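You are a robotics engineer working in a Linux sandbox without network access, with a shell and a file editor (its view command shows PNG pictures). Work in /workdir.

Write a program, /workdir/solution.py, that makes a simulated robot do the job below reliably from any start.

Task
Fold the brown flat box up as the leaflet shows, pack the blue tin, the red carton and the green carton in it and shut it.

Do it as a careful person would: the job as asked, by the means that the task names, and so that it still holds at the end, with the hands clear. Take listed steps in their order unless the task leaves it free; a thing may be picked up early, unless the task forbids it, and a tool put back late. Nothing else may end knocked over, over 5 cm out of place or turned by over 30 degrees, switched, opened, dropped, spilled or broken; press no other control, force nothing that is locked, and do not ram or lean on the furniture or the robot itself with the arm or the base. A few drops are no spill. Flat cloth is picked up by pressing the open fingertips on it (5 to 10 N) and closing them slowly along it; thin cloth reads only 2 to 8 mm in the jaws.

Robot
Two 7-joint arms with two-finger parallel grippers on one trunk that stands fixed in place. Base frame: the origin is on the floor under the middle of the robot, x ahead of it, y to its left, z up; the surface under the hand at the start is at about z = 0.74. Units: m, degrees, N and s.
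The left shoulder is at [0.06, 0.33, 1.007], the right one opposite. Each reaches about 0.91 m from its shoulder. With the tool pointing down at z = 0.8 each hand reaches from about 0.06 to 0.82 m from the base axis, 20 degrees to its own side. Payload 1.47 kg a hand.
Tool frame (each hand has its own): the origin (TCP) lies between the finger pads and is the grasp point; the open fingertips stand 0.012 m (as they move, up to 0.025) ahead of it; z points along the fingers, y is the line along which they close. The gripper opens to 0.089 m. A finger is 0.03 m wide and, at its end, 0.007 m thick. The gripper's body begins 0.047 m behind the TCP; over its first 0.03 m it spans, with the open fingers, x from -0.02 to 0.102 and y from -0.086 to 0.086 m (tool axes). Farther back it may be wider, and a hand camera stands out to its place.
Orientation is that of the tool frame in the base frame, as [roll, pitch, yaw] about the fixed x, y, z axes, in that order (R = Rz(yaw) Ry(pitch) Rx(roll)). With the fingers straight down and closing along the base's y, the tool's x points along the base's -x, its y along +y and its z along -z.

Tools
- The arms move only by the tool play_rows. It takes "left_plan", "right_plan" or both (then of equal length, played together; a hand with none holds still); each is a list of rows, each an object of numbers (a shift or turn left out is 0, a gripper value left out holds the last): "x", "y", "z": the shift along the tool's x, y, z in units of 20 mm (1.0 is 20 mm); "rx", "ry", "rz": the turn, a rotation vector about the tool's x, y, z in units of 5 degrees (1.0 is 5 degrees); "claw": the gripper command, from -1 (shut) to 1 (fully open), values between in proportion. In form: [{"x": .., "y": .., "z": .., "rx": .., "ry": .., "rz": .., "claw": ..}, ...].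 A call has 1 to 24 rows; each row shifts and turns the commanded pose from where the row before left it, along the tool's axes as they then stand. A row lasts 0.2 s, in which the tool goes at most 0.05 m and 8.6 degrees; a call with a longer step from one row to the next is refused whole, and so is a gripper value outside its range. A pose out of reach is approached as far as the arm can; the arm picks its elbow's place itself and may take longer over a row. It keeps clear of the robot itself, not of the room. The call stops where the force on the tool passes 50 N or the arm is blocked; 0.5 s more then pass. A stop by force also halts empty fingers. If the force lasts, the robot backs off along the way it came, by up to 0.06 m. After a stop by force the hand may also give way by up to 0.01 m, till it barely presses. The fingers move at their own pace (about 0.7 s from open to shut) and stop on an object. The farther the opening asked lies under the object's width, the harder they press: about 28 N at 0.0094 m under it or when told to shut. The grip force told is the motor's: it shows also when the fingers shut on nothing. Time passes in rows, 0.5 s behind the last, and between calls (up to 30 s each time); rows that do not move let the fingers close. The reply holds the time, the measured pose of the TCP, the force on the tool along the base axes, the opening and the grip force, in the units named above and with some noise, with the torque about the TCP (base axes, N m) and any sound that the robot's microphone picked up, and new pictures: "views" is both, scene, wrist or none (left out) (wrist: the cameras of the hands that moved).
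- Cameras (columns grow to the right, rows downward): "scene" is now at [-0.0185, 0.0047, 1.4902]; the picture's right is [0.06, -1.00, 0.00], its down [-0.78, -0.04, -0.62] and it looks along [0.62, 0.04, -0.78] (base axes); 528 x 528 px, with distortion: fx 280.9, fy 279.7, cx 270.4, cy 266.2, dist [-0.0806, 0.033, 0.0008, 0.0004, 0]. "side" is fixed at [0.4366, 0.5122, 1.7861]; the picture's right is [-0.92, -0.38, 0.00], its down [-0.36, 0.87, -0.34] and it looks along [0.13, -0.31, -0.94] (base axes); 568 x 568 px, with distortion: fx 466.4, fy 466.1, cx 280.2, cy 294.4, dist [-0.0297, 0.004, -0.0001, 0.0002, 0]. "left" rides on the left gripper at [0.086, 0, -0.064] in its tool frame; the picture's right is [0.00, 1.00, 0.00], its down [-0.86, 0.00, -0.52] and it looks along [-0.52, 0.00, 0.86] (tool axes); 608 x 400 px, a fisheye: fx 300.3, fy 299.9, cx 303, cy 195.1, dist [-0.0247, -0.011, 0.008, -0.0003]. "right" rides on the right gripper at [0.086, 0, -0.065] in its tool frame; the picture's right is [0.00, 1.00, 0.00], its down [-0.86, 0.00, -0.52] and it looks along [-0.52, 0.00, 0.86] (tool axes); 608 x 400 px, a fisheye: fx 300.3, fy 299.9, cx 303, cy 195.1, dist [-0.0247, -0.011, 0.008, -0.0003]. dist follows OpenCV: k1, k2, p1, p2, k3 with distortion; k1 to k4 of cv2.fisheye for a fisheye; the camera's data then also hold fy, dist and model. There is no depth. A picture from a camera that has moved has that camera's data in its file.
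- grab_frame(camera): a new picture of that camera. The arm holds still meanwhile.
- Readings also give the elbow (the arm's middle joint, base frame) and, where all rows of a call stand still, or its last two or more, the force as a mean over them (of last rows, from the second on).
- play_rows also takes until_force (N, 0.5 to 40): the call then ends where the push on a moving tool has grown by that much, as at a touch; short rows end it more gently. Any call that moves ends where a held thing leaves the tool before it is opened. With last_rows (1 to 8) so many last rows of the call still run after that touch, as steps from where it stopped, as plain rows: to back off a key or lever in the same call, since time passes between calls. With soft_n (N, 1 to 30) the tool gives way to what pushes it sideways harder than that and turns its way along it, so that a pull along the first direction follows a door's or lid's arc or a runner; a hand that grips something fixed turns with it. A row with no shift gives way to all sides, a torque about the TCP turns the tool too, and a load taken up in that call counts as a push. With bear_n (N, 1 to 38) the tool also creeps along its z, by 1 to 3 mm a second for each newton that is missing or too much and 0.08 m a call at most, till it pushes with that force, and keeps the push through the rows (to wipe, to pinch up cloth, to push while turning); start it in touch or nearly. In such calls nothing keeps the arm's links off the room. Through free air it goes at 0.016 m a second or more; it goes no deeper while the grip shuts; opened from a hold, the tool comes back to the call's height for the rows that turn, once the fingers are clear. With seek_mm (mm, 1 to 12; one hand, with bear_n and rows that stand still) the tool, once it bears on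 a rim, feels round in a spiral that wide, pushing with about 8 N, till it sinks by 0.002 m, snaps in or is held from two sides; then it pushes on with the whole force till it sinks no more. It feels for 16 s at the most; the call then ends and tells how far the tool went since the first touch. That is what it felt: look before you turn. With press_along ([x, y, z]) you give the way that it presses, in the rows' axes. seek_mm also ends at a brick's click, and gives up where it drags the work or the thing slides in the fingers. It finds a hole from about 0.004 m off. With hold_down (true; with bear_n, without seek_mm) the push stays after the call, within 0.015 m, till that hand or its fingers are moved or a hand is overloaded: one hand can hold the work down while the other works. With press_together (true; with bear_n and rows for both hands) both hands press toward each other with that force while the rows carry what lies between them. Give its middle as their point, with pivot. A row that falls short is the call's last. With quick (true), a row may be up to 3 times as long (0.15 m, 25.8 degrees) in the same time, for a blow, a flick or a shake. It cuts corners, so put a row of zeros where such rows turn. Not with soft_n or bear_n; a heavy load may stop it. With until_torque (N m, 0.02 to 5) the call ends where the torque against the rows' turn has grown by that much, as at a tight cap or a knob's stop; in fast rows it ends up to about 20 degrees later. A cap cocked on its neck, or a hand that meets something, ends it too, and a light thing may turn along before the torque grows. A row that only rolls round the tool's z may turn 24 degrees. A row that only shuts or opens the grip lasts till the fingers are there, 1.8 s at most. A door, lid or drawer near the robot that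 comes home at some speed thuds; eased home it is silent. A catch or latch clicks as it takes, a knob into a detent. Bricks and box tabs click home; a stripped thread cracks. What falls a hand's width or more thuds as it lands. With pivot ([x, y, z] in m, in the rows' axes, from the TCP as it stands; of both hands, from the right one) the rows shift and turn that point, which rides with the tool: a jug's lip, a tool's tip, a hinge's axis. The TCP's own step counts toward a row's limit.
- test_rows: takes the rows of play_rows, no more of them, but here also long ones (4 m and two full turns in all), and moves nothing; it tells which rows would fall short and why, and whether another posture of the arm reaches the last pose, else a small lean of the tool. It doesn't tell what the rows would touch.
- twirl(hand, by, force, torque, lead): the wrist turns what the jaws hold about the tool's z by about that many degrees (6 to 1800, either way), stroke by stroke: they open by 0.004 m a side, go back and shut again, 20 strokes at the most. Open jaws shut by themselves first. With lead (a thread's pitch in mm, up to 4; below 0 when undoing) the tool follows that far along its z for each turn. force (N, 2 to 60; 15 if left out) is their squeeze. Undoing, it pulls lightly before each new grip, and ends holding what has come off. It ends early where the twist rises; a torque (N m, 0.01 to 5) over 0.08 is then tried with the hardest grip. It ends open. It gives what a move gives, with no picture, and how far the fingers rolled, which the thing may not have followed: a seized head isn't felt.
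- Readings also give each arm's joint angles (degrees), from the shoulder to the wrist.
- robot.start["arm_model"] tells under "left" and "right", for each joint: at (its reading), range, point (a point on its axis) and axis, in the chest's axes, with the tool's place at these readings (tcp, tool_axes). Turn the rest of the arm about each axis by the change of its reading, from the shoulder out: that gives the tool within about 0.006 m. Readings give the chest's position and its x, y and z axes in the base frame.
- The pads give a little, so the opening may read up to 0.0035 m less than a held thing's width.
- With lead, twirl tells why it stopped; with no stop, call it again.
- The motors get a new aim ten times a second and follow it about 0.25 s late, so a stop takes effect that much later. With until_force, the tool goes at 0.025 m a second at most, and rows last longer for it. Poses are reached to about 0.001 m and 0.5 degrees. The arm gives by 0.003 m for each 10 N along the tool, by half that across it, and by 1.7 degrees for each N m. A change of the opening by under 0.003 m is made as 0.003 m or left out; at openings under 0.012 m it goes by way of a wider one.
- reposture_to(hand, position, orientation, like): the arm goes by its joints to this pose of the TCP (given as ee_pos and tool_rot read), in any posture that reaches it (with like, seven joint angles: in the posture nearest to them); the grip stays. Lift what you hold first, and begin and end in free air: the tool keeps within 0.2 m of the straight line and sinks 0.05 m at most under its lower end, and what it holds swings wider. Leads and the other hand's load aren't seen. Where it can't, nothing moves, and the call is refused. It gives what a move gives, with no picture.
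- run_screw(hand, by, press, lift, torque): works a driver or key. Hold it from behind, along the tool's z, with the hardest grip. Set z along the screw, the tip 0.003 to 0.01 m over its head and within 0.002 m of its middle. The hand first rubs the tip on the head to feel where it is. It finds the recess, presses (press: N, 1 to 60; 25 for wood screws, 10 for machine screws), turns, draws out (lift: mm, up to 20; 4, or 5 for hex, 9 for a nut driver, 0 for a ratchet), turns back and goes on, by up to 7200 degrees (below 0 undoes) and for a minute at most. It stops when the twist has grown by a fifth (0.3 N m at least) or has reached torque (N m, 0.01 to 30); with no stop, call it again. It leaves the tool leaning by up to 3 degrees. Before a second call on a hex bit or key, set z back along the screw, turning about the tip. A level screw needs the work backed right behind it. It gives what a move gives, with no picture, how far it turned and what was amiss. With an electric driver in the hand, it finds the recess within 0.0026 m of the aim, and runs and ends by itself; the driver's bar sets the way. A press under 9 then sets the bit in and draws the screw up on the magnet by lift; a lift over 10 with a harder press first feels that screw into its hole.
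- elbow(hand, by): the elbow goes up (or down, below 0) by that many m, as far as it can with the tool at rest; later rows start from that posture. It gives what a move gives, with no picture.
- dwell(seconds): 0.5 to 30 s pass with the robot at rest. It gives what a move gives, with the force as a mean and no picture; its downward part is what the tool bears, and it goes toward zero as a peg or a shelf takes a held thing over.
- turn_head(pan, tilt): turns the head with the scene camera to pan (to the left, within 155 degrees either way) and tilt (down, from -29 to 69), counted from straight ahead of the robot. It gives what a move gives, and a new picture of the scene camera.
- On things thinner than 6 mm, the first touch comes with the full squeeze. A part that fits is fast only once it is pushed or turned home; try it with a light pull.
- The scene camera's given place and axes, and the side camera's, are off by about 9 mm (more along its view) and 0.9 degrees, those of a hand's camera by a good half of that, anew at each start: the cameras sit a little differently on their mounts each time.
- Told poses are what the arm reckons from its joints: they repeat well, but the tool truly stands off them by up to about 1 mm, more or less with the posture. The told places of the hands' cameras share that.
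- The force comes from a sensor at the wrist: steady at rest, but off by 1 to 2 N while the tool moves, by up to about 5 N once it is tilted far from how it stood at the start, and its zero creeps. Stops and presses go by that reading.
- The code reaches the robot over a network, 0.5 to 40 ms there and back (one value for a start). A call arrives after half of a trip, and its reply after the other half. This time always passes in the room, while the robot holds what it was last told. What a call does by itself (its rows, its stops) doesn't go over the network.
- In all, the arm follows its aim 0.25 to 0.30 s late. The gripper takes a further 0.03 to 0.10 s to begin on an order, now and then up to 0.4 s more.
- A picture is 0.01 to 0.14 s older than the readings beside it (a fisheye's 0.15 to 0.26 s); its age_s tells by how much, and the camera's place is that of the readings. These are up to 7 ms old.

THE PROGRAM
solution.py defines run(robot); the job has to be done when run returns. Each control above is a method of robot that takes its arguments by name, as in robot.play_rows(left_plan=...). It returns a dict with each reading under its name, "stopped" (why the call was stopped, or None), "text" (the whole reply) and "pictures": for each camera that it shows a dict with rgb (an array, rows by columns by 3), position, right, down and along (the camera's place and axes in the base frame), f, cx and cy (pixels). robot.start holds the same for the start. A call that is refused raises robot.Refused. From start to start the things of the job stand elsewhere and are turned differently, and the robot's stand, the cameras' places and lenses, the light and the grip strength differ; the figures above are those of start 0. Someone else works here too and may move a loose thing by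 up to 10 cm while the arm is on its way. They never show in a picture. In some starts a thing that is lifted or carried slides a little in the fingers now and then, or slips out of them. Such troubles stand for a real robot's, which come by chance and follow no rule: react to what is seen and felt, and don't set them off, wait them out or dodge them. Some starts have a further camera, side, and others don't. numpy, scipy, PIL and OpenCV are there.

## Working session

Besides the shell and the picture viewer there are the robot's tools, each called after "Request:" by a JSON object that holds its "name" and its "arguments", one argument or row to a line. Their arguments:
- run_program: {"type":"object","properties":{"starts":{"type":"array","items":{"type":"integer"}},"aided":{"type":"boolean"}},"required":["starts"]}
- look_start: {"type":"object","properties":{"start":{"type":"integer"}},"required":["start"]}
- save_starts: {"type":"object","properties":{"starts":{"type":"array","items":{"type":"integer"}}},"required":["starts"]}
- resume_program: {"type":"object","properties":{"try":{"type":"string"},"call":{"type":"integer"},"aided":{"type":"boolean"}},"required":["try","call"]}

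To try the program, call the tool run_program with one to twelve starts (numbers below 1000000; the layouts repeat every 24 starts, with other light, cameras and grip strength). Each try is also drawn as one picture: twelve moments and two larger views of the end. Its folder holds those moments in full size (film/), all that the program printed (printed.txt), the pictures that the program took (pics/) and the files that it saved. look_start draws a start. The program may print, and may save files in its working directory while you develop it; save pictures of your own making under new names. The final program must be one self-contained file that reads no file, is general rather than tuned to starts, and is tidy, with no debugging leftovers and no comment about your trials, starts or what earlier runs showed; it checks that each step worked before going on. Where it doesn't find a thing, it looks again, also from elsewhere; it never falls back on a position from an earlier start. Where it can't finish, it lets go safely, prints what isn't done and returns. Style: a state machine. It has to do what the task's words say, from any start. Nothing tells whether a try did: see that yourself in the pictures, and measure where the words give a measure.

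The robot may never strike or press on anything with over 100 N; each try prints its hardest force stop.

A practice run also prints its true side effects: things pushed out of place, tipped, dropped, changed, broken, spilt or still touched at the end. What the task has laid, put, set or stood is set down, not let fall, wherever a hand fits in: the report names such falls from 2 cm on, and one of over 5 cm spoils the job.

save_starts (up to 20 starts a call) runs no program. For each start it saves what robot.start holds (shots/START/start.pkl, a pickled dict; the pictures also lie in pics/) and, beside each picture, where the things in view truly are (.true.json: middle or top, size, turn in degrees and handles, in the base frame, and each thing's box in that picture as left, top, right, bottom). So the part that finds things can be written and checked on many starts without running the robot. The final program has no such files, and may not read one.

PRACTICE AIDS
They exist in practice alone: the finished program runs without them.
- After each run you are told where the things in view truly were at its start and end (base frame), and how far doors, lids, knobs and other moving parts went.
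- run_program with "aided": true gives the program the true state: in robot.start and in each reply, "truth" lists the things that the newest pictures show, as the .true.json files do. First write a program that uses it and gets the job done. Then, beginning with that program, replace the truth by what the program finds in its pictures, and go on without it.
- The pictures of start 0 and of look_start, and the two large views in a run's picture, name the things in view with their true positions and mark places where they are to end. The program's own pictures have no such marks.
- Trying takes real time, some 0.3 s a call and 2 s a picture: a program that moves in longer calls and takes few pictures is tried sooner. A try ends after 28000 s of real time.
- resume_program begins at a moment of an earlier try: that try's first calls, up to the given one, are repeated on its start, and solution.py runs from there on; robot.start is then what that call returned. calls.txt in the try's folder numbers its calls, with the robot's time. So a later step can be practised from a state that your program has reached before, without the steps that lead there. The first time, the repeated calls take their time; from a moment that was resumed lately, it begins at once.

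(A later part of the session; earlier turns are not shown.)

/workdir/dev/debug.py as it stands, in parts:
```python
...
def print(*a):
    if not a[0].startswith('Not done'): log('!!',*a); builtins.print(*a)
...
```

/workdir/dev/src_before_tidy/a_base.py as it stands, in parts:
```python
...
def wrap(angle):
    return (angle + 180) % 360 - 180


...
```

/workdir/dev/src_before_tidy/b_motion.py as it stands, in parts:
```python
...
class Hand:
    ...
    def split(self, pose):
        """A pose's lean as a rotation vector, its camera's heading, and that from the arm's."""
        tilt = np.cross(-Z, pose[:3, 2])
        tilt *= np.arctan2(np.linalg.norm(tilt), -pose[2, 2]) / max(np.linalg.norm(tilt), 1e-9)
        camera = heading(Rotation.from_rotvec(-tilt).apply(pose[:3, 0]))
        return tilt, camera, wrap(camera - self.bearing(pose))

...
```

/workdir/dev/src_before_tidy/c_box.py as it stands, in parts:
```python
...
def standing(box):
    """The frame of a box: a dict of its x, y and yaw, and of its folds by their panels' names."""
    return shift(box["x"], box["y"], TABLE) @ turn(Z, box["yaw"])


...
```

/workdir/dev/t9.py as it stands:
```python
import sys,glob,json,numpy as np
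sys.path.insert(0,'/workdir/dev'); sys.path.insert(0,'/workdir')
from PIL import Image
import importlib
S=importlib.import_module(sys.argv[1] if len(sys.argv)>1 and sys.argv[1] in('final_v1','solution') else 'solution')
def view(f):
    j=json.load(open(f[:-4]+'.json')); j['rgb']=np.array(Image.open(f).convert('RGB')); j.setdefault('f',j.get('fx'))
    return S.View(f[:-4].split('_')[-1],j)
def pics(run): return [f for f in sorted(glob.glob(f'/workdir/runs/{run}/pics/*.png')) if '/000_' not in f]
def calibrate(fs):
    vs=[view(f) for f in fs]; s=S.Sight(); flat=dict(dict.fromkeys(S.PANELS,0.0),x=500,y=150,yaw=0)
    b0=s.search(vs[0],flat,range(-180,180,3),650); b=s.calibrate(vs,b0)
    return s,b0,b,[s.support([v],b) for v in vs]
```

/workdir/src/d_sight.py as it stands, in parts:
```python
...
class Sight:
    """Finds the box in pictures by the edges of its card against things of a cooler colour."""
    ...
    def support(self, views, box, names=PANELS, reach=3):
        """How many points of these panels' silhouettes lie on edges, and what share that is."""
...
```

```bash
cd /workdir/dev && cat > t22.py <<'E'
import sys; sys.argv=sys.argv[:1]
from t9 import *
worst=0; passed=0; n=0
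for d in sorted(glob.glob('/workdir/runs/053_start*'))[::2]:
    r=d.split('/')[-1]; fs=pics(r)
    sc=[i for i,f in enumerate(fs) if f.endswith('scene.png')]
    i=[i for i in sc if all(not f.endswith('scene.png') for f in fs[i+1:i+5])][0]
    vs=[view(f) for f in fs[i:i+5]]
    s,b0,b,sup=calibrate(fs[i:i+5])
    for dx,dy,dyaw in ((0,140,180),(0,0,90),(60,0,0),(0,70,0),(0,0,20)):
        off=S.standing(b)[:3,:3]@(dx,dy,0)
        s2=S.Sight(); w=s2.calibrate(vs,dict(b,x=b['x']+off[0],y=b['y']+off[1],yaw=b['yaw']+dyaw))
        sh=[s2.support([v],w)[1] for v in vs]; ok=np.median(sh)>0.45 and min(sh)>0.25
        err=np.hypot(w['x']-b['x'],w['y']-b['y']); 
        print(r,(dx,dy,dyaw),'err %.0f mm %.0f deg'%(err,S.wrap(w['yaw']-b['yaw'])),np.round(sh,2),ok)
E
python3 t22.py
```

```text
053_start24 (0, 140, 180) err 138 mm 179 deg [0.44 0.26 0.2  0.21 0.23] False
053_start24 (0, 0, 90) err 46 mm 89 deg [0.4  0.26 0.2  0.01 0.24] False
053_start24 (60, 0, 0) err 0 mm 0 deg [0.8  0.65 0.77 0.66 0.74] True
053_start24 (0, 70, 0) err 0 mm 0 deg [0.78 0.7  0.73 0.61 0.73] True
053_start24 (0, 0, 20) err 1 mm 0 deg [0.81 0.67 0.76 0.74 0.81] True
053_start28 (0, 140, 180) err 139 mm 179 deg [0.37 0.17 0.27 0.23 0.18] False
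053_start28 (0, 0, 90) err 37 mm 88 deg [0.29 0.2  0.14 0.01 0.23] False
053_start28 (60, 0, 0) err 0 mm 0 deg [0.87 0.79 0.75 0.76 0.76] True
053_start28 (0, 70, 0) err 0 mm 0 deg [0.87 0.8  0.81 0.77 0.76] True
053_start28 (0, 0, 20) err 0 mm 0 deg [0.9  0.82 0.77 0.79 0.74] True
053_start33 (0, 140, 180) err 139 mm -179 deg [0.23 0.16 0.19 0.17 0.16] False
053_start33 (0, 0, 90) err 47 mm 88 deg [0.24 0.26 0.18 0.12 0.23] False
053_start33 (60, 0, 0) err 0 mm -0 deg [0.85 0.79 0.76 0.79 0.7 ] True
053_start33 (0, 70, 0) err 0 mm -0 deg [0.82 0.77 0.79 0.82 0.72] True
053_start33 (0, 0, 20) err 0 mm 0 deg [0.88 0.8  0.76 0.83 0.66] True
053_start42 (0, 140, 180) err 136 mm -180 deg [0.32 0.01 0.23 0.34 0.32] False
053_start42 (0, 0, 90) err 49 mm 88 deg [0.29 0.   0.21 0.27 0.22] False
053_start42 (60, 0, 0) err 18 mm 0 deg [0.87 0.03 0.69 0.73 0.11] False
053_start42 (0, 70, 0) err 0 mm 0 deg [0.89 0.32 0.74 0.75 0.85] True
053_start42 (0, 0, 20) err 0 mm 0 deg [0.87 0.31 0.66 0.73 0.74] True
053_start44 (0, 140, 180) err 141 mm 180 deg [0.34 0.14 0.22 0.22 0.18] False
053_start44 (0, 0, 90) err 49 mm 88 deg [0.3  0.26 0.21 0.12 0.2 ] False
053_start44 (60, 0, 0) err 0 mm 0 deg [0.87 0.75 0.72 0.8  0.79] True
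053_start44 (0, 70, 0) err 0 mm 0 deg [0.87 0.74 0.76 0.79 0.8 ] True
053_start44 (0, 0, 20) err 0 mm 0 deg [0.88 0.74 0.69 0.74 0.76] True
053_start46 (0, 140, 180) err 138 mm 178 deg [0.28 0.2  0.19 0.18 0.21] False
053_start46 (0, 0, 90) err 27 mm 88 deg [0.32 0.1  0.21 0.17 0.03] False
053_start46 (60, 0, 0) err 0 mm -0 deg [0.82 0.79 0.78 0.79 0.79] True
053_start46 (0, 70, 0) err 0 mm 0 deg [0.83 0.79 0.75 0.8  0.8 ] True
053_start46 (0, 0, 20) err 0 mm 0 deg [0.8  0.78 0.75 0.76 0.79] True
```

```bash
cd /workdir && cp solution.py dev/final_v2.py
```

```text
(no output)
```

Request:
{"name": "run_program", "arguments": {
  "starts": [121,123,125,103,104,106,107,109,110,111,112,113]
}}

```text
start 121: the program ran to its end; ended at 711 s after 342 calls; force stops 0; side effects: none; picture: runs/056_start121/film.png
truly, at the start (base frame, m): brown flat box middle [0.471, 0.168, 0.741], turned -6.0 degrees; blue tin middle [0.307, -0.16, 0.755], turned -69.0 degrees; brown flat box inside top [0.471, 0.17, 0.743], turned -6.0 degrees; red carton middle [0.387, -0.134, 0.756], turned -74.0 degrees; green carton middle [0.461, -0.109, 0.755], turned -74.0 degrees; brown flat box back wall middle [0.481, 0.273, 0.741], turned to -0.0 degrees (shut 90.0, open 0.0); brown flat box left back ear middle [0.356, 0.285, 0.741], turned to 0.0 degrees (shut 90.0, open 0.0); brown flat box left side middle [0.346, 0.18, 0.741], turned to 0.0 degrees (shut 90.0, open 0.0); brown flat box lid middle [0.491, 0.373, 0.741], turned to 0.0 degrees (shut 90.0, open 0.0); brown flat box left lid wing middle [0.377, 0.388, 0.741], turned to 0.0 degrees (shut 90.0, open 0.0); brown flat box right back ear middle [0.606, 0.26, 0.741], turned to 0.0 degrees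 (shut 90.0, open 0.0); brown flat box front wall middle [0.461, 0.063, 0.741], turned to -0.0 degrees (shut 90.0, open 0.0); brown flat box right side middle [0.596, 0.156, 0.741], turned to 0.0 degrees (shut 90.0, open 0.0); brown flat box left front ear middle [0.336, 0.073, 0.741], turned to -0.0 degrees (shut 90.0, open 0.0); goods board middle [0.381, -0.136, 0.743], turned -71.0 degrees; brown flat box wall top middle [0.458, 0.035, 0.741], turned to -0.0 degrees (shut 90.0, open 0.0)
truly, at the end (base frame, m): brown flat box middle [0.454, 0.187, 0.741], turned 3.0 degrees; blue tin middle [0.453, 0.227, 0.752], turned -177.0 degrees; brown flat box inside top [0.454, 0.189, 0.743], turned 3.0 degrees; red carton middle [0.421, 0.154, 0.753], turned -176.0 degrees; green carton middle [0.51, 0.16, 0.752], turned -176.0 degrees; brown flat box left back ear middle [0.375, 0.26, 0.766], turned to 91.7 degrees (shut 90.0, open 0.0); brown flat box back wall middle [0.449, 0.269, 0.766], turned to 87.7 degrees (shut 90.0, open 0.0); brown flat box lid middle [0.453, 0.194, 0.789], turned to 92.9 degrees (shut 90.0, open 0.0); brown flat box left lid wing middle [0.358, 0.185, 0.77], turned to 92.9 degrees (shut 90.0, open 0.0); brown flat box left side middle [0.352, 0.181, 0.766], turned to 89.6 degrees (shut 90.0, open 0.0); brown flat box right back ear middle [0.524, 0.269, 0.766], turned to 91.6 degrees (shut 90.0, open 0.0); brown flat box wall top middle [0.459, 0.109, 0.79], turned to 82.6 degrees (shut 90.0, open 0.0); thumb nut middle [0.545, -0.342, 0.748], turned 90.0 degrees; brown flat box left front ear middle [0.386, 0.104, 0.766], turned to 89.6 degrees (shut 90.0, open 0.0); goods board middle [0.381, -0.136, 0.743], turned -71.0 degrees; brown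 flat box lid flap middle [0.458, 0.117, 0.768], turned to 86.8 degrees (shut 90.0, open 0.0)
truly, parts that move: brown flat box back wall turns from 90 (shut) to 0 (open) degrees: -0 at the start, -0.9 to 90.6 on the way, 87.7 at the end; brown flat box left back ear turns from 90 (shut) to 0 (open) degrees: 0 at the start, -0.5 to 159.4 on the way, 91.7 at the end; brown flat box left side turns from 90 (shut) to 0 (open) degrees: 0 at the start, 0 to 134.4 on the way, 89.6 at the end; brown flat box lid turns from 90 (shut) to 0 (open) degrees: 0 at the start, -0.2 to 92.9 on the way, 92.9 at the end; brown flat box left lid wing turns from 90 (shut) to 0 (open) degrees: 0 at the start, 0 to 159.1 on the way, 92.9 at the end; brown flat box right back ear turns from 90 (shut) to 0 (open) degrees: 0 at the start, -0.3 to 161.8 on the way, 91.6 at the end; brown flat box front wall turns from 90 (shut) to 0 (open) degrees: -0 at the start, -0 to 90.6 on the way, 89.4 at the end; brown flat box right side turns from 90 (shut) to 0 (open) degrees: 0 at the start, 0 to 134.3 on the way, 89.6 at the end

start 123: the program ran to its end; ended at 694 s after 345 calls; force stops 0; side effects: none; picture: runs/056_start123/film.png
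truly, at the start (base frame, m): brown flat box middle [0.454, 0.13, 0.741], turned 4.0 degrees; blue tin middle [0.425, -0.289, 0.755], turned -11.0 degrees; brown flat box inside top [0.454, 0.132, 0.743], turned 4.0 degrees; red carton middle [0.444, -0.207, 0.756], turned -16.0 degrees; green carton middle [0.462, -0.131, 0.755], turned -16.0 degrees; brown flat box front wall middle [0.461, 0.024, 0.741], turned to -0.0 degrees (shut 90.0, open 0.0); brown flat box wall top middle [0.463, -0.003, 0.741], turned to -0.0 degrees (shut 90.0, open 0.0); brown flat box left side middle [0.328, 0.122, 0.741], turned to 0.0 degrees (shut 90.0, open 0.0); brown flat box back wall middle [0.447, 0.235, 0.741], turned to -0.0 degrees (shut 90.0, open 0.0); brown flat box right side middle [0.579, 0.138, 0.741], turned to 0.0 degrees (shut 90.0, open 0.0); brown flat box inner wall middle [0.464, -0.03, 0.741], turned to 0.0 degrees (shut 90.0, open 0.0); brown flat box left front ear middle [0.336, 0.014, 0.741], turned to -0.0 degrees (shut 90.0, open 0.0); brown flat box right front ear middle [0.586, 0.031, 0.741], turned to -0.0 degrees (shut 90.0, open 0.0); brown flat box left back ear middle [0.321, 0.227, 0.741], turned to 0.0 degrees (shut 90.0, open 0.0); brown flat box right back ear middle [0.572, 0.243, 0.741], turned to 0.0 degrees (shut 90.0, open 0.0); brown flat box lid middle [0.44, 0.336, 0.741], turned to 0.0 degrees (shut 90.0, open 0.0)
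truly, at the end (base frame, m): brown flat box middle [0.453, 0.157, 0.741], turned 1.0 degrees; blue tin middle [0.456, 0.2, 0.752], turned 0.0 degrees; brown flat box inside top [0.453, 0.159, 0.743], turned 1.0 degrees; red carton middle [0.418, 0.126, 0.753], turned 1.0 degrees; green carton middle [0.508, 0.127, 0.752], turned 0.0 degrees; brown flat box left back ear middle [0.377, 0.235, 0.766], turned to 89.6 degrees (shut 90.0, open 0.0); brown flat box back wall middle [0.452, 0.24, 0.766], turned to 87.5 degrees (shut 90.0, open 0.0); brown flat box left lid wing middle [0.357, 0.16, 0.771], turned to 94.2 degrees (shut 90.0, open 0.0); brown flat box lid middle [0.453, 0.164, 0.789], turned to 92.7 degrees (shut 90.0, open 0.0); brown flat box left side middle [0.351, 0.156, 0.766], turned to 89.5 degrees (shut 90.0, open 0.0); goods board middle [0.443, -0.213, 0.743], turned -13.0 degrees; brown flat box wall top middle [0.454, 0.079, 0.79], turned to 80.5 degrees (shut 90.0, open 0.0); brown flat box left front ear middle [0.382, 0.078, 0.766], turned to 89.6 degrees (shut 90.0, open 0.0)
truly, parts that move: brown flat box front wall turns from 90 (shut) to 0 (open) degrees: -0 at the start, -0 to 91.8 on the way, 89.5 at the end; brown flat box wall top turns from 90 (shut) to 0 (open) degrees: -0 at the start, -0 to 81.2 on the way, 80.5 at the end; brown flat box left side turns from 90 (shut) to 0 (open) degrees: 0 at the start, 0 to 134.2 on the way, 89.5 at the end; brown flat box back wall turns from 90 (shut) to 0 (open) degrees: -0 at the start, -1.2 to 90.6 on the way, 87.5 at the end; brown flat box right side turns from 90 (shut) to 0 (open) degrees: 0 at the start, 0 to 134.2 on the way, 89.6 at the end; brown flat box inner wall turns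 from 90 (shut) to 0 (open) degrees: 0 at the start, -1 to 123.5 on the way, 98.5 at the end; brown flat box left front ear turns from 90 (shut) to 0 (open) degrees: -0 at the start, -0.1 to 140 on the way, 89.6 at the end; brown flat box right front ear turns from 90 (shut) to 0 (open) degrees: -0 at the start, -0.2 to 139.1 on the way, 89.6 at the end

start 125: the program ran to its end; ended at 772 s after 391 calls; force stops 0; side effects: none; picture: runs/056_start125/film.png
truly, at the start (base frame, m): brown flat box middle [0.475, 0.05, 0.741], turned 38.0 degrees; blue tin middle [0.453, -0.34, 0.755], turned -4.0 degrees; brown flat box inside top [0.474, 0.052, 0.743], turned 38.0 degrees; red carton middle [0.462, -0.257, 0.756], turned -9.0 degrees; green carton middle [0.47, -0.179, 0.755], turned -9.0 degrees; brown flat box back wall middle [0.409, 0.133, 0.741], turned to -0.0 degrees (shut 90.0, open 0.0); brown flat box right back ear middle [0.508, 0.211, 0.741], turned to 0.0 degrees (shut 90.0, open 0.0); brown flat box right side middle [0.573, 0.128, 0.741], turned to 0.0 degrees (shut 90.0, open 0.0); brown flat box lid middle [0.347, 0.212, 0.741], turned to -0.0 degrees (shut 90.0, open 0.0); brown flat box right lid wing middle [0.436, 0.286, 0.741], turned to 0.0 degrees (shut 90.0, open 0.0); goods board middle [0.461, -0.263, 0.743], turned -6.0 degrees; brown flat box front wall middle [0.54, -0.033, 0.741], turned to -0.0 degrees (shut 90.0, open 0.0); brown flat box left back ear middle [0.311, 0.055, 0.741], turned to 0.0 degrees (shut 90.0, open 0.0); brown flat box right front ear middle [0.64, 0.044, 0.741], turned to -0.0 degrees (shut 90.0, open 0.0); brown flat box left side middle [0.376, -0.027, 0.741], turned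 to 0.0 degrees (shut 90.0, open 0.0); brown flat box wall top middle [0.557, -0.054, 0.741], turned to -0.0 degrees (shut 90.0, open 0.0)
truly, at the end (base frame, m): brown flat box middle [0.478, 0.1, 0.741], turned 1.0 degrees; blue tin middle [0.478, 0.14, 0.752], turned 0.0 degrees; brown flat box inside top [0.478, 0.102, 0.743], turned 1.0 degrees; red carton middle [0.445, 0.069, 0.753], turned 1.0 degrees; green carton middle [0.533, 0.071, 0.752], turned 1.0 degrees; brown flat box left back ear middle [0.402, 0.178, 0.766], turned to 89.5 degrees (shut 90.0, open 0.0); goods board middle [0.461, -0.263, 0.743], turned -6.0 degrees; brown flat box back wall middle [0.477, 0.183, 0.766], turned to 87.8 degrees (shut 90.0, open 0.0); brown flat box left lid wing middle [0.382, 0.103, 0.77], turned to 93.5 degrees (shut 90.0, open 0.0); brown flat box left side middle [0.376, 0.099, 0.766], turned to 89.5 degrees (shut 90.0, open 0.0); brown flat box lid middle [0.478, 0.107, 0.788], turned to 93.1 degrees (shut 90.0, open 0.0); brown flat box right back ear middle [0.551, 0.178, 0.766], turned to 92.8 degrees (shut 90.0, open 0.0)
truly, parts that move: brown flat box back wall turns from 90 (shut) to 0 (open) degrees: -0 at the start, -0.8 to 90.6 on the way, 87.8 at the end; brown flat box right back ear turns from 90 (shut) to 0 (open) degrees: 0 at the start, 0 to 165.9 on the way, 92.8 at the end; brown flat box right side turns from 90 (shut) to 0 (open) degrees: 0 at the start, 0 to 133.4 on the way, 89.8 at the end; brown flat box lid turns from 90 (shut) to 0 (open) degrees: -0 at the start, -0.3 to 93.1 on the way, 93.1 at the end; brown flat box right lid wing turns from 90 (shut) to 0 (open) degrees: 0 at the start, -0.1 to 155.4 on the way, 90.7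 at the end; brown flat box front wall turns from 90 (shut) to 0 (open) degrees: -0 at the start, -0 to 91.4 on the way, 89.4 at the end; brown flat box left back ear turns from 90 (shut) to 0 (open) degrees: 0 at the start, -0.2 to 155.5 on the way, 89.5 at the end; brown flat box right front ear turns from 90 (shut) to 0 (open) degrees: -0 at the start, -0.1 to 137.9 on the way, 89.6 at the end
Trouble in 'pack the blue tin': stopped in row 12 (right hand): the held thing left the tool; the commanded pose is now the measured one

start 103: the program ran to its end; ended at 697 s after 346 calls; force stops 0; side effects: none; picture: runs/056_start103/film.png
truly, at the start (base frame, m): brown flat box middle [0.39, 0.241, 0.741], turned 17.0 degrees; blue tin middle [0.308, -0.095, 0.755], turned -87.0 degrees; brown flat box inside top [0.389, 0.243, 0.743], turned 17.0 degrees; red carton middle [0.392, -0.094, 0.756], turned -92.0 degrees; green carton middle [0.47, -0.092, 0.755], turned -92.0 degrees; goods board middle [0.386, -0.094, 0.743], turned -89.0 degrees; brown flat box inner wall middle [0.436, 0.088, 0.741], turned to -0.0 degrees (shut 90.0, open 0.0); brown flat box wall top middle [0.429, 0.114, 0.741], turned to -0.0 degrees (shut 90.0, open 0.0); yellow towel middle [0.659, -0.169, 0.741], its own corners [[0.792, -0.305, 0.742], [0.796, -0.045, 0.741], [0.533, -0.038, 0.741], [0.529, -0.298, 0.741]], 100% lying open; brown flat box back wall middle [0.359, 0.343, 0.741], turned to -0.0 degrees (shut 90.0, open 0.0); brown flat box front wall middle [0.421, 0.14, 0.741], turned to -0.0 degrees (shut 90.0, open 0.0); brown flat box left side middle [0.27, 0.205, 0.741], turned to 0.0 degrees (shut 90.0, open 0.0); brown flat box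 right side middle [0.51, 0.278, 0.741], turned to 0.0 degrees (shut 90.0, open 0.0); thumb nut middle [0.545, -0.342, 0.748], turned 90.0 degrees; brown flat box left front ear middle [0.301, 0.102, 0.741], turned to -0.0 degrees (shut 90.0, open 0.0); brown flat box left back ear middle [0.239, 0.305, 0.741], turned to 0.0 degrees (shut 90.0, open 0.0)
truly, at the end (base frame, m): brown flat box middle [0.405, 0.22, 0.741], turned -6.0 degrees; blue tin middle [0.41, 0.261, 0.752], turned 174.0 degrees; brown flat box inside top [0.406, 0.222, 0.743], turned -6.0 degrees; red carton middle [0.366, 0.193, 0.753], turned 175.0 degrees; green carton middle [0.458, 0.184, 0.752], turned 174.0 degrees; brown flat box left back ear middle [0.339, 0.305, 0.766], turned to 90.5 degrees (shut 90.0, open 0.0); brown flat box lid middle [0.406, 0.227, 0.789], turned to 93.2 degrees (shut 90.0, open 0.0); brown flat box back wall middle [0.414, 0.302, 0.766], turned to 87.5 degrees (shut 90.0, open 0.0); brown flat box left lid wing middle [0.31, 0.234, 0.77], turned to 93.4 degrees (shut 90.0, open 0.0); brown flat box left side middle [0.304, 0.23, 0.766], turned to 89.5 degrees (shut 90.0, open 0.0); brown flat box right back ear middle [0.487, 0.29, 0.766], turned to 90.4 degrees (shut 90.0, open 0.0); brown flat box wall top middle [0.398, 0.142, 0.79], turned to 82.1 degrees (shut 90.0, open 0.0); brown flat box left front ear middle [0.326, 0.149, 0.766], turned to 89.6 degrees (shut 90.0, open 0.0); brown flat box lid flap middle [0.399, 0.15, 0.768], turned to 86.6 degrees (shut 90.0, open 0.0); brown flat box inner wall middle [0.398, 0.146, 0.767], turned to 96.9 degrees (shut 90.0, open 0.0); brown flat box right lid wing middle [0.502, 0.215, 0.77], turned to 90.1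 degrees (shut 90.0, open 0.0)
truly, parts that move: brown flat box inner wall turns from 90 (shut) to 0 (open) degrees: -0 at the start, -0 to 123.7 on the way, 96.9 at the end; brown flat box wall top turns from 90 (shut) to 0 (open) degrees: -0 at the start, -0 to 82.8 on the way, 82.1 at the end; brown flat box back wall turns from 90 (shut) to 0 (open) degrees: -0 at the start, -1.1 to 90.6 on the way, 87.5 at the end; brown flat box front wall turns from 90 (shut) to 0 (open) degrees: -0 at the start, -0 to 92.4 on the way, 89.5 at the end; brown flat box left side turns from 90 (shut) to 0 (open) degrees: 0 at the start, 0 to 134.1 on the way, 89.5 at the end; brown flat box right side turns from 90 (shut) to 0 (open) degrees: 0 at the start, 0 to 134.5 on the way, 89.6 at the end; brown flat box left front ear turns from 90 (shut) to 0 (open) degrees: -0 at the start, -0 to 140.1 on the way, 89.6 at the end; brown flat box left back ear turns from 90 (shut) to 0 (open) degrees: 0 at the start, -0.1 to 158.2 on the way, 90.5 at the end

start 104: the program ran to its end; ended at 716 s after 354 calls; force stops 0; side effects: none; picture: runs/056_start104/film.png
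truly, at the start (base frame, m): brown flat box middle [0.407, 0.108, 0.741], turned 3.0 degrees; blue tin middle [0.306, -0.224, 0.755], turned -98.0 degrees; brown flat box inside top [0.407, 0.11, 0.743], turned 3.0 degrees; red carton middle [0.389, -0.238, 0.756], turned -103.0 degrees; green carton middle [0.466, -0.251, 0.755], turned -103.0 degrees; goods board middle [0.383, -0.237, 0.743], turned -100.0 degrees; brown flat box back wall middle [0.401, 0.214, 0.741], turned to -0.0 degrees (shut 90.0, open 0.0); brown flat box right side middle [0.533, 0.116, 0.741], turned to 0.0 degrees (shut 90.0, open 0.0); brown flat box right back ear middle [0.526, 0.221, 0.741], turned to 0.0 degrees (shut 90.0, open 0.0); brown flat box front wall middle [0.414, 0.003, 0.741], turned to -0.0 degrees (shut 90.0, open 0.0); brown flat box left side middle [0.282, 0.101, 0.741], turned to 0.0 degrees (shut 90.0, open 0.0); brown flat box right front ear middle [0.539, 0.008, 0.741], turned to -0.0 degrees (shut 90.0, open 0.0); brown flat box wall top middle [0.415, -0.025, 0.741], turned to -0.0 degrees (shut 90.0, open 0.0); brown flat box left back ear middle [0.276, 0.206, 0.741], turned to 0.0 degrees (shut 90.0, open 0.0); brown flat box lid middle [0.395, 0.314, 0.741], turned to 0.0 degrees (shut 90.0, open 0.0); yellow towel middle [0.659, -0.318, 0.741], its own corners [[0.793, -0.455, 0.742], [0.796, -0.194, 0.741], [0.533, -0.187, 0.741], [0.53, -0.448, 0.741]], 100% lying open
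truly, at the end (base frame, m): brown flat box middle [0.446, 0.067, 0.741], turned 3.0 degrees; blue tin middle [0.447, 0.106, 0.752], turned -178.0 degrees; brown flat box inside top [0.446, 0.069, 0.743], turned 3.0 degrees; red carton middle [0.412, 0.035, 0.753], turned -178.0 degrees; green carton middle [0.501, 0.037, 0.752], turned -178.0 degrees; goods board middle [0.383, -0.237, 0.743], turned -100.0 degrees; brown flat box left back ear middle [0.368, 0.141, 0.766], turned to 91.3 degrees (shut 90.0, open 0.0); brown flat box back wall middle [0.443, 0.149, 0.766], turned to 87.6 degrees (shut 90.0, open 0.0); brown flat box lid middle [0.446, 0.074, 0.788], turned to 93.2 degrees (shut 90.0, open 0.0); brown flat box left lid wing middle [0.35, 0.067, 0.77], turned to 92.9 degrees (shut 90.0, open 0.0)
truly, parts that move: brown flat box back wall turns from 90 (shut) to 0 (open) degrees: -0 at the start, -0.8 to 90.6 on the way, 87.6 at the end; brown flat box right side turns from 90 (shut) to 0 (open) degrees: 0 at the start, 0 to 135.2 on the way, 89.6 at the end; brown flat box right back ear turns from 90 (shut) to 0 (open) degrees: 0 at the start, -1.7 to 160.7 on the way, 91.2 at the end; brown flat box front wall turns from 90 (shut) to 0 (open) degrees: -0 at the start, -0 to 90.7 on the way, 89.5 at the end; brown flat box left side turns from 90 (shut) to 0 (open) degrees: 0 at the start, 0 to 134.1 on the way, 89.6 at the end; brown flat box right front ear turns from 90 (shut) to 0 (open) degrees: -0 at the start, -1.7 to 139.4 on the way, 89.6 at the end; brown flat box wall top turns from 90 (shut) to 0 (open) degrees: -0 at the start, -0.1 to 81.7 on the way, 81 at the end; brown flat box left back ear turns from 90 (shut) to 0 (open)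 degrees: 0 at the start, -0.1 to 159.3 on the way, 91.3 at the end

start 106: the program ran to its end; ended at 688 s after 341 calls; force stops 0; side effects: none; picture: runs/056_start106/film.png
truly, at the start (base frame, m): brown flat box middle [0.42, 0.203, 0.741], turned -5.0 degrees; blue tin middle [0.419, -0.053, 0.755], turned -178.0 degrees; brown flat box inside top [0.42, 0.205, 0.743], turned -5.0 degrees; red carton middle [0.419, -0.137, 0.756], turned 177.0 degrees; green carton middle [0.418, -0.215, 0.755], turned 177.0 degrees; goods board middle [0.419, -0.131, 0.743], turned 180.0 degrees; brown flat box back wall middle [0.429, 0.309, 0.741], turned to -0.0 degrees (shut 90.0, open 0.0); brown flat box right back ear middle [0.554, 0.298, 0.741], turned to 0.0 degrees (shut 90.0, open 0.0); brown flat box right side middle [0.545, 0.193, 0.741], turned to 0.0 degrees (shut 90.0, open 0.0); brown flat box lid middle [0.438, 0.409, 0.741], turned to 0.0 degrees (shut 90.0, open 0.0); brown flat box inner wall middle [0.407, 0.044, 0.741], turned to 0.0 degrees (shut 90.0, open 0.0); brown flat box right lid wing middle [0.553, 0.402, 0.741], turned to 0.0 degrees (shut 90.0, open 0.0); brown flat box left back ear middle [0.304, 0.319, 0.741], turned to 0.0 degrees (shut 90.0, open 0.0); brown flat box left side middle [0.295, 0.214, 0.741], turned to 0.0 degrees (shut 90.0, open 0.0); brown flat box front wall middle [0.411, 0.098, 0.741], turned to -0.0 degrees (shut 90.0, open 0.0); brown flat box wall top middle [0.409, 0.071, 0.741], turned to -0.0 degrees (shut 90.0, open 0.0)
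truly, at the end (base frame, m): brown flat box middle [0.404, 0.219, 0.741], turned -5.0 degrees; blue tin middle [0.41, 0.262, 0.752], turned 175.0 degrees; brown flat box inside top [0.404, 0.221, 0.743], turned -5.0 degrees; red carton middle [0.367, 0.192, 0.753], turned 175.0 degrees; green carton middle [0.456, 0.184, 0.752], turned 175.0 degrees; brown flat box left back ear middle [0.336, 0.304, 0.766], turned to 89.5 degrees (shut 90.0, open 0.0); brown flat box lid middle [0.404, 0.225, 0.786], turned to 93.1 degrees (shut 90.0, open 0.0); brown flat box back wall middle [0.411, 0.301, 0.766], turned to 89.4 degrees (shut 90.0, open 0.0); brown flat box left lid wing middle [0.308, 0.231, 0.768], turned to 92.6 degrees (shut 90.0, open 0.0); brown flat box left side middle [0.303, 0.228, 0.766], turned to 89.5 degrees (shut 90.0, open 0.0); brown flat box right back ear middle [0.485, 0.29, 0.766], turned to 91.3 degrees (shut 90.0, open 0.0); brown flat box wall top middle [0.397, 0.141, 0.79], turned to 80.9 degrees (shut 90.0, open 0.0); brown flat box left front ear middle [0.325, 0.148, 0.766], turned to 89.6 degrees (shut 90.0, open 0.0); brown flat box inner wall middle [0.397, 0.145, 0.767], turned to 98.2 degrees (shut 90.0, open 0.0); brown flat box lid flap middle [0.398, 0.149, 0.763], turned to 87.0 degrees (shut 90.0, open 0.0); brown flat box right lid wing middle [0.501, 0.214, 0.768], turned to 89.1 degrees (shut 90.0, open 0.0)
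truly, parts that move: brown flat box back wall turns from 90 (shut) to 0 (open) degrees: -0 at the start, -0.7 to 90.6 on the way, 89.4 at the end; brown flat box right back ear turns from 90 (shut) to 0 (open) degrees: 0 at the start, -0.1 to 160.7 on the way, 91.3 at the end; brown flat box right side turns from 90 (shut) to 0 (open) degrees: 0 at the start, 0 to 134.2 on the way, 89.6 at the end; brown flat box lid turns from 90 (shut) to 0 (open) degrees: 0 at the start, -0.4 to 93.1 on the way, 93.1 at the end; brown flat box inner wall turns from 90 (shut) to 0 (open) degrees: 0 at the start, -0.2 to 123.3 on the way, 98.2 at the end; brown flat box right lid wing turns from 90 (shut) to 0 (open) degrees: 0 at the start, -1 to 152.6 on the way, 89.1 at the end; brown flat box left back ear turns from 90 (shut) to 0 (open) degrees: 0 at the start, -0.1 to 156.4 on the way, 89.5 at the end; brown flat box left side turns from 90 (shut) to 0 (open) degrees: 0 at the start, 0 to 134.1 on the way, 89.5 at the end

start 107: the program ran to its end; ended at 753 s after 381 calls; force stops 0; side effects: none; picture: runs/056_start107/film.png
truly, at the start (base frame, m): brown flat box middle [0.47, 0.171, 0.741], turned 34.0 degrees; blue tin middle [0.407, -0.118, 0.755], turned 180.0 degrees; brown flat box inside top [0.469, 0.173, 0.743], turned 34.0 degrees; red carton middle [0.404, -0.202, 0.756], turned 175.0 degrees; green carton middle [0.401, -0.28, 0.755], turned 175.0 degrees; brown flat box back wall middle [0.41, 0.259, 0.741], turned to -0.0 degrees (shut 90.0, open 0.0); brown flat box left side middle [0.366, 0.1, 0.741], turned to 0.0 degrees (shut 90.0, open 0.0); brown flat box left back ear middle [0.307, 0.187, 0.741], turned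 to 0.0 degrees (shut 90.0, open 0.0); brown flat box front wall middle [0.529, 0.084, 0.741], turned to -0.0 degrees (shut 90.0, open 0.0); goods board middle [0.404, -0.196, 0.743], turned 178.0 degrees; brown flat box right side middle [0.573, 0.242, 0.741], turned to 0.0 degrees (shut 90.0, open 0.0); brown flat box wall top middle [0.545, 0.062, 0.741], turned to -0.0 degrees (shut 90.0, open 0.0); brown flat box left front ear middle [0.427, 0.012, 0.741], turned to -0.0 degrees (shut 90.0, open 0.0); brown flat box right back ear middle [0.514, 0.329, 0.741], turned to 0.0 degrees (shut 90.0, open 0.0); brown flat box lid middle [0.353, 0.342, 0.741], turned to -0.0 degrees (shut 90.0, open 0.0); brown flat box inner wall middle [0.56, 0.039, 0.741], turned to -0.0 degrees (shut 90.0, open 0.0)
truly, at the end (base frame, m): brown flat box middle [0.46, 0.188, 0.741], turned 6.0 degrees; blue tin middle [0.455, 0.229, 0.752], turned -173.0 degrees; brown flat box inside top [0.46, 0.189, 0.743], turned 6.0 degrees; red carton middle [0.429, 0.154, 0.753], turned -173.0 degrees; green carton middle [0.519, 0.165, 0.752], turned -173.0 degrees; brown flat box left back ear middle [0.377, 0.257, 0.766], turned to 91.2 degrees (shut 90.0, open 0.0); brown flat box back wall middle [0.451, 0.27, 0.766], turned to 87.6 degrees (shut 90.0, open 0.0); brown flat box lid middle [0.459, 0.195, 0.788], turned to 93.4 degrees (shut 90.0, open 0.0); brown flat box left lid wing middle [0.365, 0.181, 0.77], turned to 93.8 degrees (shut 90.0, open 0.0); brown flat box left side middle [0.359, 0.176, 0.766], turned to 89.6 degrees (shut 90.0, open 0.0); goods board middle [0.404, -0.196, 0.743], turned 178.0 degrees; brown flat box wall top middle [0.469, 0.11, 0.79], turned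 to 81.2 degrees (shut 90.0, open 0.0); brown flat box left front ear middle [0.397, 0.102, 0.766], turned to 89.6 degrees (shut 90.0, open 0.0); brown flat box lid flap middle [0.468, 0.118, 0.767], turned to 86.3 degrees (shut 90.0, open 0.0); brown flat box inner wall middle [0.469, 0.114, 0.767], turned to 97.8 degrees (shut 90.0, open 0.0); brown flat box right side middle [0.561, 0.199, 0.766], turned to 89.6 degrees (shut 90.0, open 0.0)
truly, parts that move: brown flat box back wall turns from 90 (shut) to 0 (open) degrees: -0 at the start, -0.8 to 90.6 on the way, 87.6 at the end; brown flat box left side turns from 90 (shut) to 0 (open) degrees: 0 at the start, 0 to 135.2 on the way, 89.6 at the end; brown flat box left back ear turns from 90 (shut) to 0 (open) degrees: 0 at the start, -1.7 to 159.8 on the way, 91.2 at the end; brown flat box front wall turns from 90 (shut) to 0 (open) degrees: -0 at the start, -0 to 90.7 on the way, 89.5 at the end; brown flat box right side turns from 90 (shut) to 0 (open) degrees: 0 at the start, 0 to 134.5 on the way, 89.6 at the end; brown flat box wall top turns from 90 (shut) to 0 (open) degrees: -0 at the start, -0.2 to 81.9 on the way, 81.2 at the end; brown flat box left front ear turns from 90 (shut) to 0 (open) degrees: -0 at the start, -1.8 to 139.5 on the way, 89.6 at the end; brown flat box right back ear turns from 90 (shut) to 0 (open) degrees: 0 at the start, -0.7 to 161.4 on the way, 91 at the end
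Trouble in 'pack the blue tin': stopped in row 7 (right hand): the held thing left the tool; the commanded pose is now the measured one

start 109: the program ran to its end; ended at 782 s after 393 calls; force stops 0; side effects: none; picture: runs/056_start109/film.png
truly, at the start (base frame, m): brown flat box middle [0.542, 0.232, 0.741], turned 10.0 degrees; blue tin middle [0.514, -0.085, 0.755], turned 96.0 degrees; brown flat box inside top [0.542, 0.234, 0.743], turned 10.0 degrees; red carton middle [0.431, -0.091, 0.756], turned 91.0 degrees; green carton middle [0.353, -0.096, 0.755], turned 91.0 degrees; brown flat box left back ear middle [0.401, 0.315, 0.741], turned to 0.0 degrees (shut 90.0, open 0.0); brown flat box back wall middle [0.524, 0.337, 0.741], turned to -0.0 degrees (shut 90.0, open 0.0); brown flat box left side middle [0.418, 0.211, 0.741], turned to 0.0 degrees (shut 90.0, open 0.0); brown flat box left lid wing middle [0.393, 0.419, 0.741], turned to 0.0 degrees (shut 90.0, open 0.0); goods board middle [0.437, -0.09, 0.743], turned 94.0 degrees; brown flat box lid middle [0.507, 0.436, 0.741], turned to 0.0 degrees (shut 90.0, open 0.0); brown flat box left front ear middle [0.436, 0.105, 0.741], turned to -0.0 degrees (shut 90.0, open 0.0); brown flat box lid flap middle [0.491, 0.531, 0.741], turned to 0.0 degrees (shut 90.0, open 0.0); brown flat box right back ear middle [0.648, 0.357, 0.741], turned to 0.0 degrees (shut 90.0, open 0.0); brown flat box front wall middle [0.56, 0.128, 0.741], turned to -0.0 degrees (shut 90.0, open 0.0); brown flat box right lid wing middle [0.621, 0.458, 0.741], turned to 0.0 degrees (shut 90.0, open 0.0)
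truly, at the end (base frame, m): brown flat box middle [0.42, 0.21, 0.741], turned -2.0 degrees; blue tin middle [0.421, 0.252, 0.752], turned -2.0 degrees; brown flat box inside top [0.42, 0.212, 0.743], turned -2.0 degrees; red carton middle [0.382, 0.18, 0.753], turned -2.0 degrees; green carton middle [0.471, 0.178, 0.752], turned -2.0 degrees; brown flat box left back ear middle [0.349, 0.291, 0.766], turned to 90.0 degrees (shut 90.0, open 0.0); brown flat box lid middle [0.42, 0.217, 0.789], turned to 93.1 degrees (shut 90.0, open 0.0); brown flat box back wall middle [0.423, 0.293, 0.766], turned to 87.5 degrees (shut 90.0, open 0.0); brown flat box left lid wing middle [0.324, 0.218, 0.77], turned to 93.4 degrees (shut 90.0, open 0.0); brown flat box left side middle [0.318, 0.214, 0.766], turned to 89.5 degrees (shut 90.0, open 0.0); brown flat box right back ear middle [0.498, 0.285, 0.766], turned to 90.1 degrees (shut 90.0, open 0.0); brown flat box wall top middle [0.417, 0.132, 0.79], turned to 81.8 degrees (shut 90.0, open 0.0); brown flat box left front ear middle [0.345, 0.135, 0.766], turned to 89.6 degrees (shut 90.0, open 0.0); brown flat box lid flap middle [0.417, 0.14, 0.768], turned to 86.6 degrees (shut 90.0, open 0.0); brown flat box right lid wing middle [0.517, 0.21, 0.77], turned to 89.4 degrees (shut 90.0, open 0.0); brown flat box inner wall middle [0.417, 0.135, 0.767], turned to 97.3 degrees (shut 90.0, open 0.0)
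truly, parts that move: brown flat box left back ear turns from 90 (shut) to 0 (open) degrees: 0 at the start, 0 to 157.5 on the way, 90 at the end; brown flat box back wall turns from 90 (shut) to 0 (open) degrees: -0 at the start, -1.2 to 90.6 on the way, 87.5 at the end; brown flat box left side turns from 90 (shut) to 0 (open) degrees: 0 at the start, 0 to 133.2 on the way, 89.5 at the end; brown flat box left lid wing turns from 90 (shut) to 0 (open) degrees: 0 at the start, 0 to 160.2 on the way, 93.4 at the end; brown flat box lid turns from 90 (shut) to 0 (open) degrees: 0 at the start, -0.3 to 93.1 on the way, 93.1 at the end; brown flat box left front ear turns from 90 (shut) to 0 (open) degrees: -0 at the start, -0 to 139.5 on the way, 89.6 at the end; brown flat box lid flap turns from 90 (shut) to 0 (open) degrees: 0 at the start, -7.3 to 124.5 on the way, 86.6 at the end; brown flat box right back ear turns from 90 (shut) to 0 (open) degrees: 0 at the start, -0.3 to 159.5 on the way, 90.1 at the end
Trouble in 'pack the blue tin': stopped in row 4 (right hand): the held thing left the tool; the commanded pose is now the measured one

start 110: the program ran to its end; ended at 728 s after 357 calls; force stops 0; side effects: none; picture: runs/056_start110/film.png
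truly, at the start (base frame, m): brown flat box middle [0.398, 0.168, 0.741], turned 14.0 degrees; blue tin middle [0.252, -0.161, 0.755], turned -98.0 degrees; brown flat box inside top [0.398, 0.169, 0.743], turned 14.0 degrees; red carton middle [0.335, -0.175, 0.756], turned -103.0 degrees; green carton middle [0.412, -0.189, 0.755], turned -103.0 degrees; brown flat box right side middle [0.52, 0.197, 0.741], turned to 0.0 degrees (shut 90.0, open 0.0); brown flat box right back ear middle [0.495, 0.299, 0.741], turned to 0.0 degrees (shut 90.0, open 0.0); brown flat box back wall middle [0.373, 0.27, 0.741], turned to -0.0 degrees (shut 90.0, open 0.0); yellow towel middle [0.609, -0.218, 0.741], its own corners [[0.742, -0.355, 0.742], [0.746, -0.094, 0.741], [0.483, -0.087, 0.741], [0.48, -0.348, 0.741]], 100% lying open; brown flat box right lid wing middle [0.461, 0.398, 0.741], turned to 0.0 degrees (shut 90.0, open 0.0); brown flat box right front ear middle [0.546, 0.093, 0.741], turned to -0.0 degrees (shut 90.0, open 0.0); box leaflet middle [0.707, 0.157, 0.873], turned -106.0 degrees; thumb nut middle [0.495, -0.392, 0.748], turned 90.0 degrees; thumb nut middle [0.553, -0.392, 0.748], turned 90.0 degrees; brown flat box front wall middle [0.423, 0.065, 0.741], turned to -0.0 degrees (shut 90.0, open 0.0); brown flat box lid middle [0.349, 0.368, 0.741], turned to 0.0 degrees (shut 90.0, open 0.0)
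truly, at the end (base frame, m): brown flat box middle [0.405, 0.09, 0.741], turned -8.0 degrees; blue tin middle [0.41, 0.131, 0.752], turned 172.0 degrees; brown flat box inside top [0.405, 0.092, 0.743], turned -8.0 degrees; red carton middle [0.365, 0.064, 0.753], turned 172.0 degrees; green carton middle [0.454, 0.052, 0.752], turned 172.0 degrees; brown flat box left back ear middle [0.341, 0.178, 0.766], turned to 90.2 degrees (shut 90.0, open 0.0); brown flat box back wall middle [0.416, 0.172, 0.766], turned to 87.5 degrees (shut 90.0, open 0.0); thumb nut middle [0.495, -0.392, 0.748], turned 90.0 degrees; goods board middle [0.329, -0.174, 0.743], turned -100.0 degrees; brown flat box lid middle [0.406, 0.097, 0.788], turned to 93.4 degrees (shut 90.0, open 0.0); brown flat box left lid wing middle [0.31, 0.107, 0.77], turned to 93.9 degrees (shut 90.0, open 0.0); bearing cap middle [0.515, -0.439, 0.746], turned -90.0 degrees; brown flat box left side middle [0.304, 0.104, 0.766], turned to 89.5 degrees (shut 90.0, open 0.0); brown flat box right back ear middle [0.489, 0.157, 0.766], turned to 90.3 degrees (shut 90.0, open 0.0); thumb nut middle [0.553, -0.392, 0.748], turned 90.0 degrees; double bearing middle [0.515, -0.487, 0.75], turned -90.0 degrees
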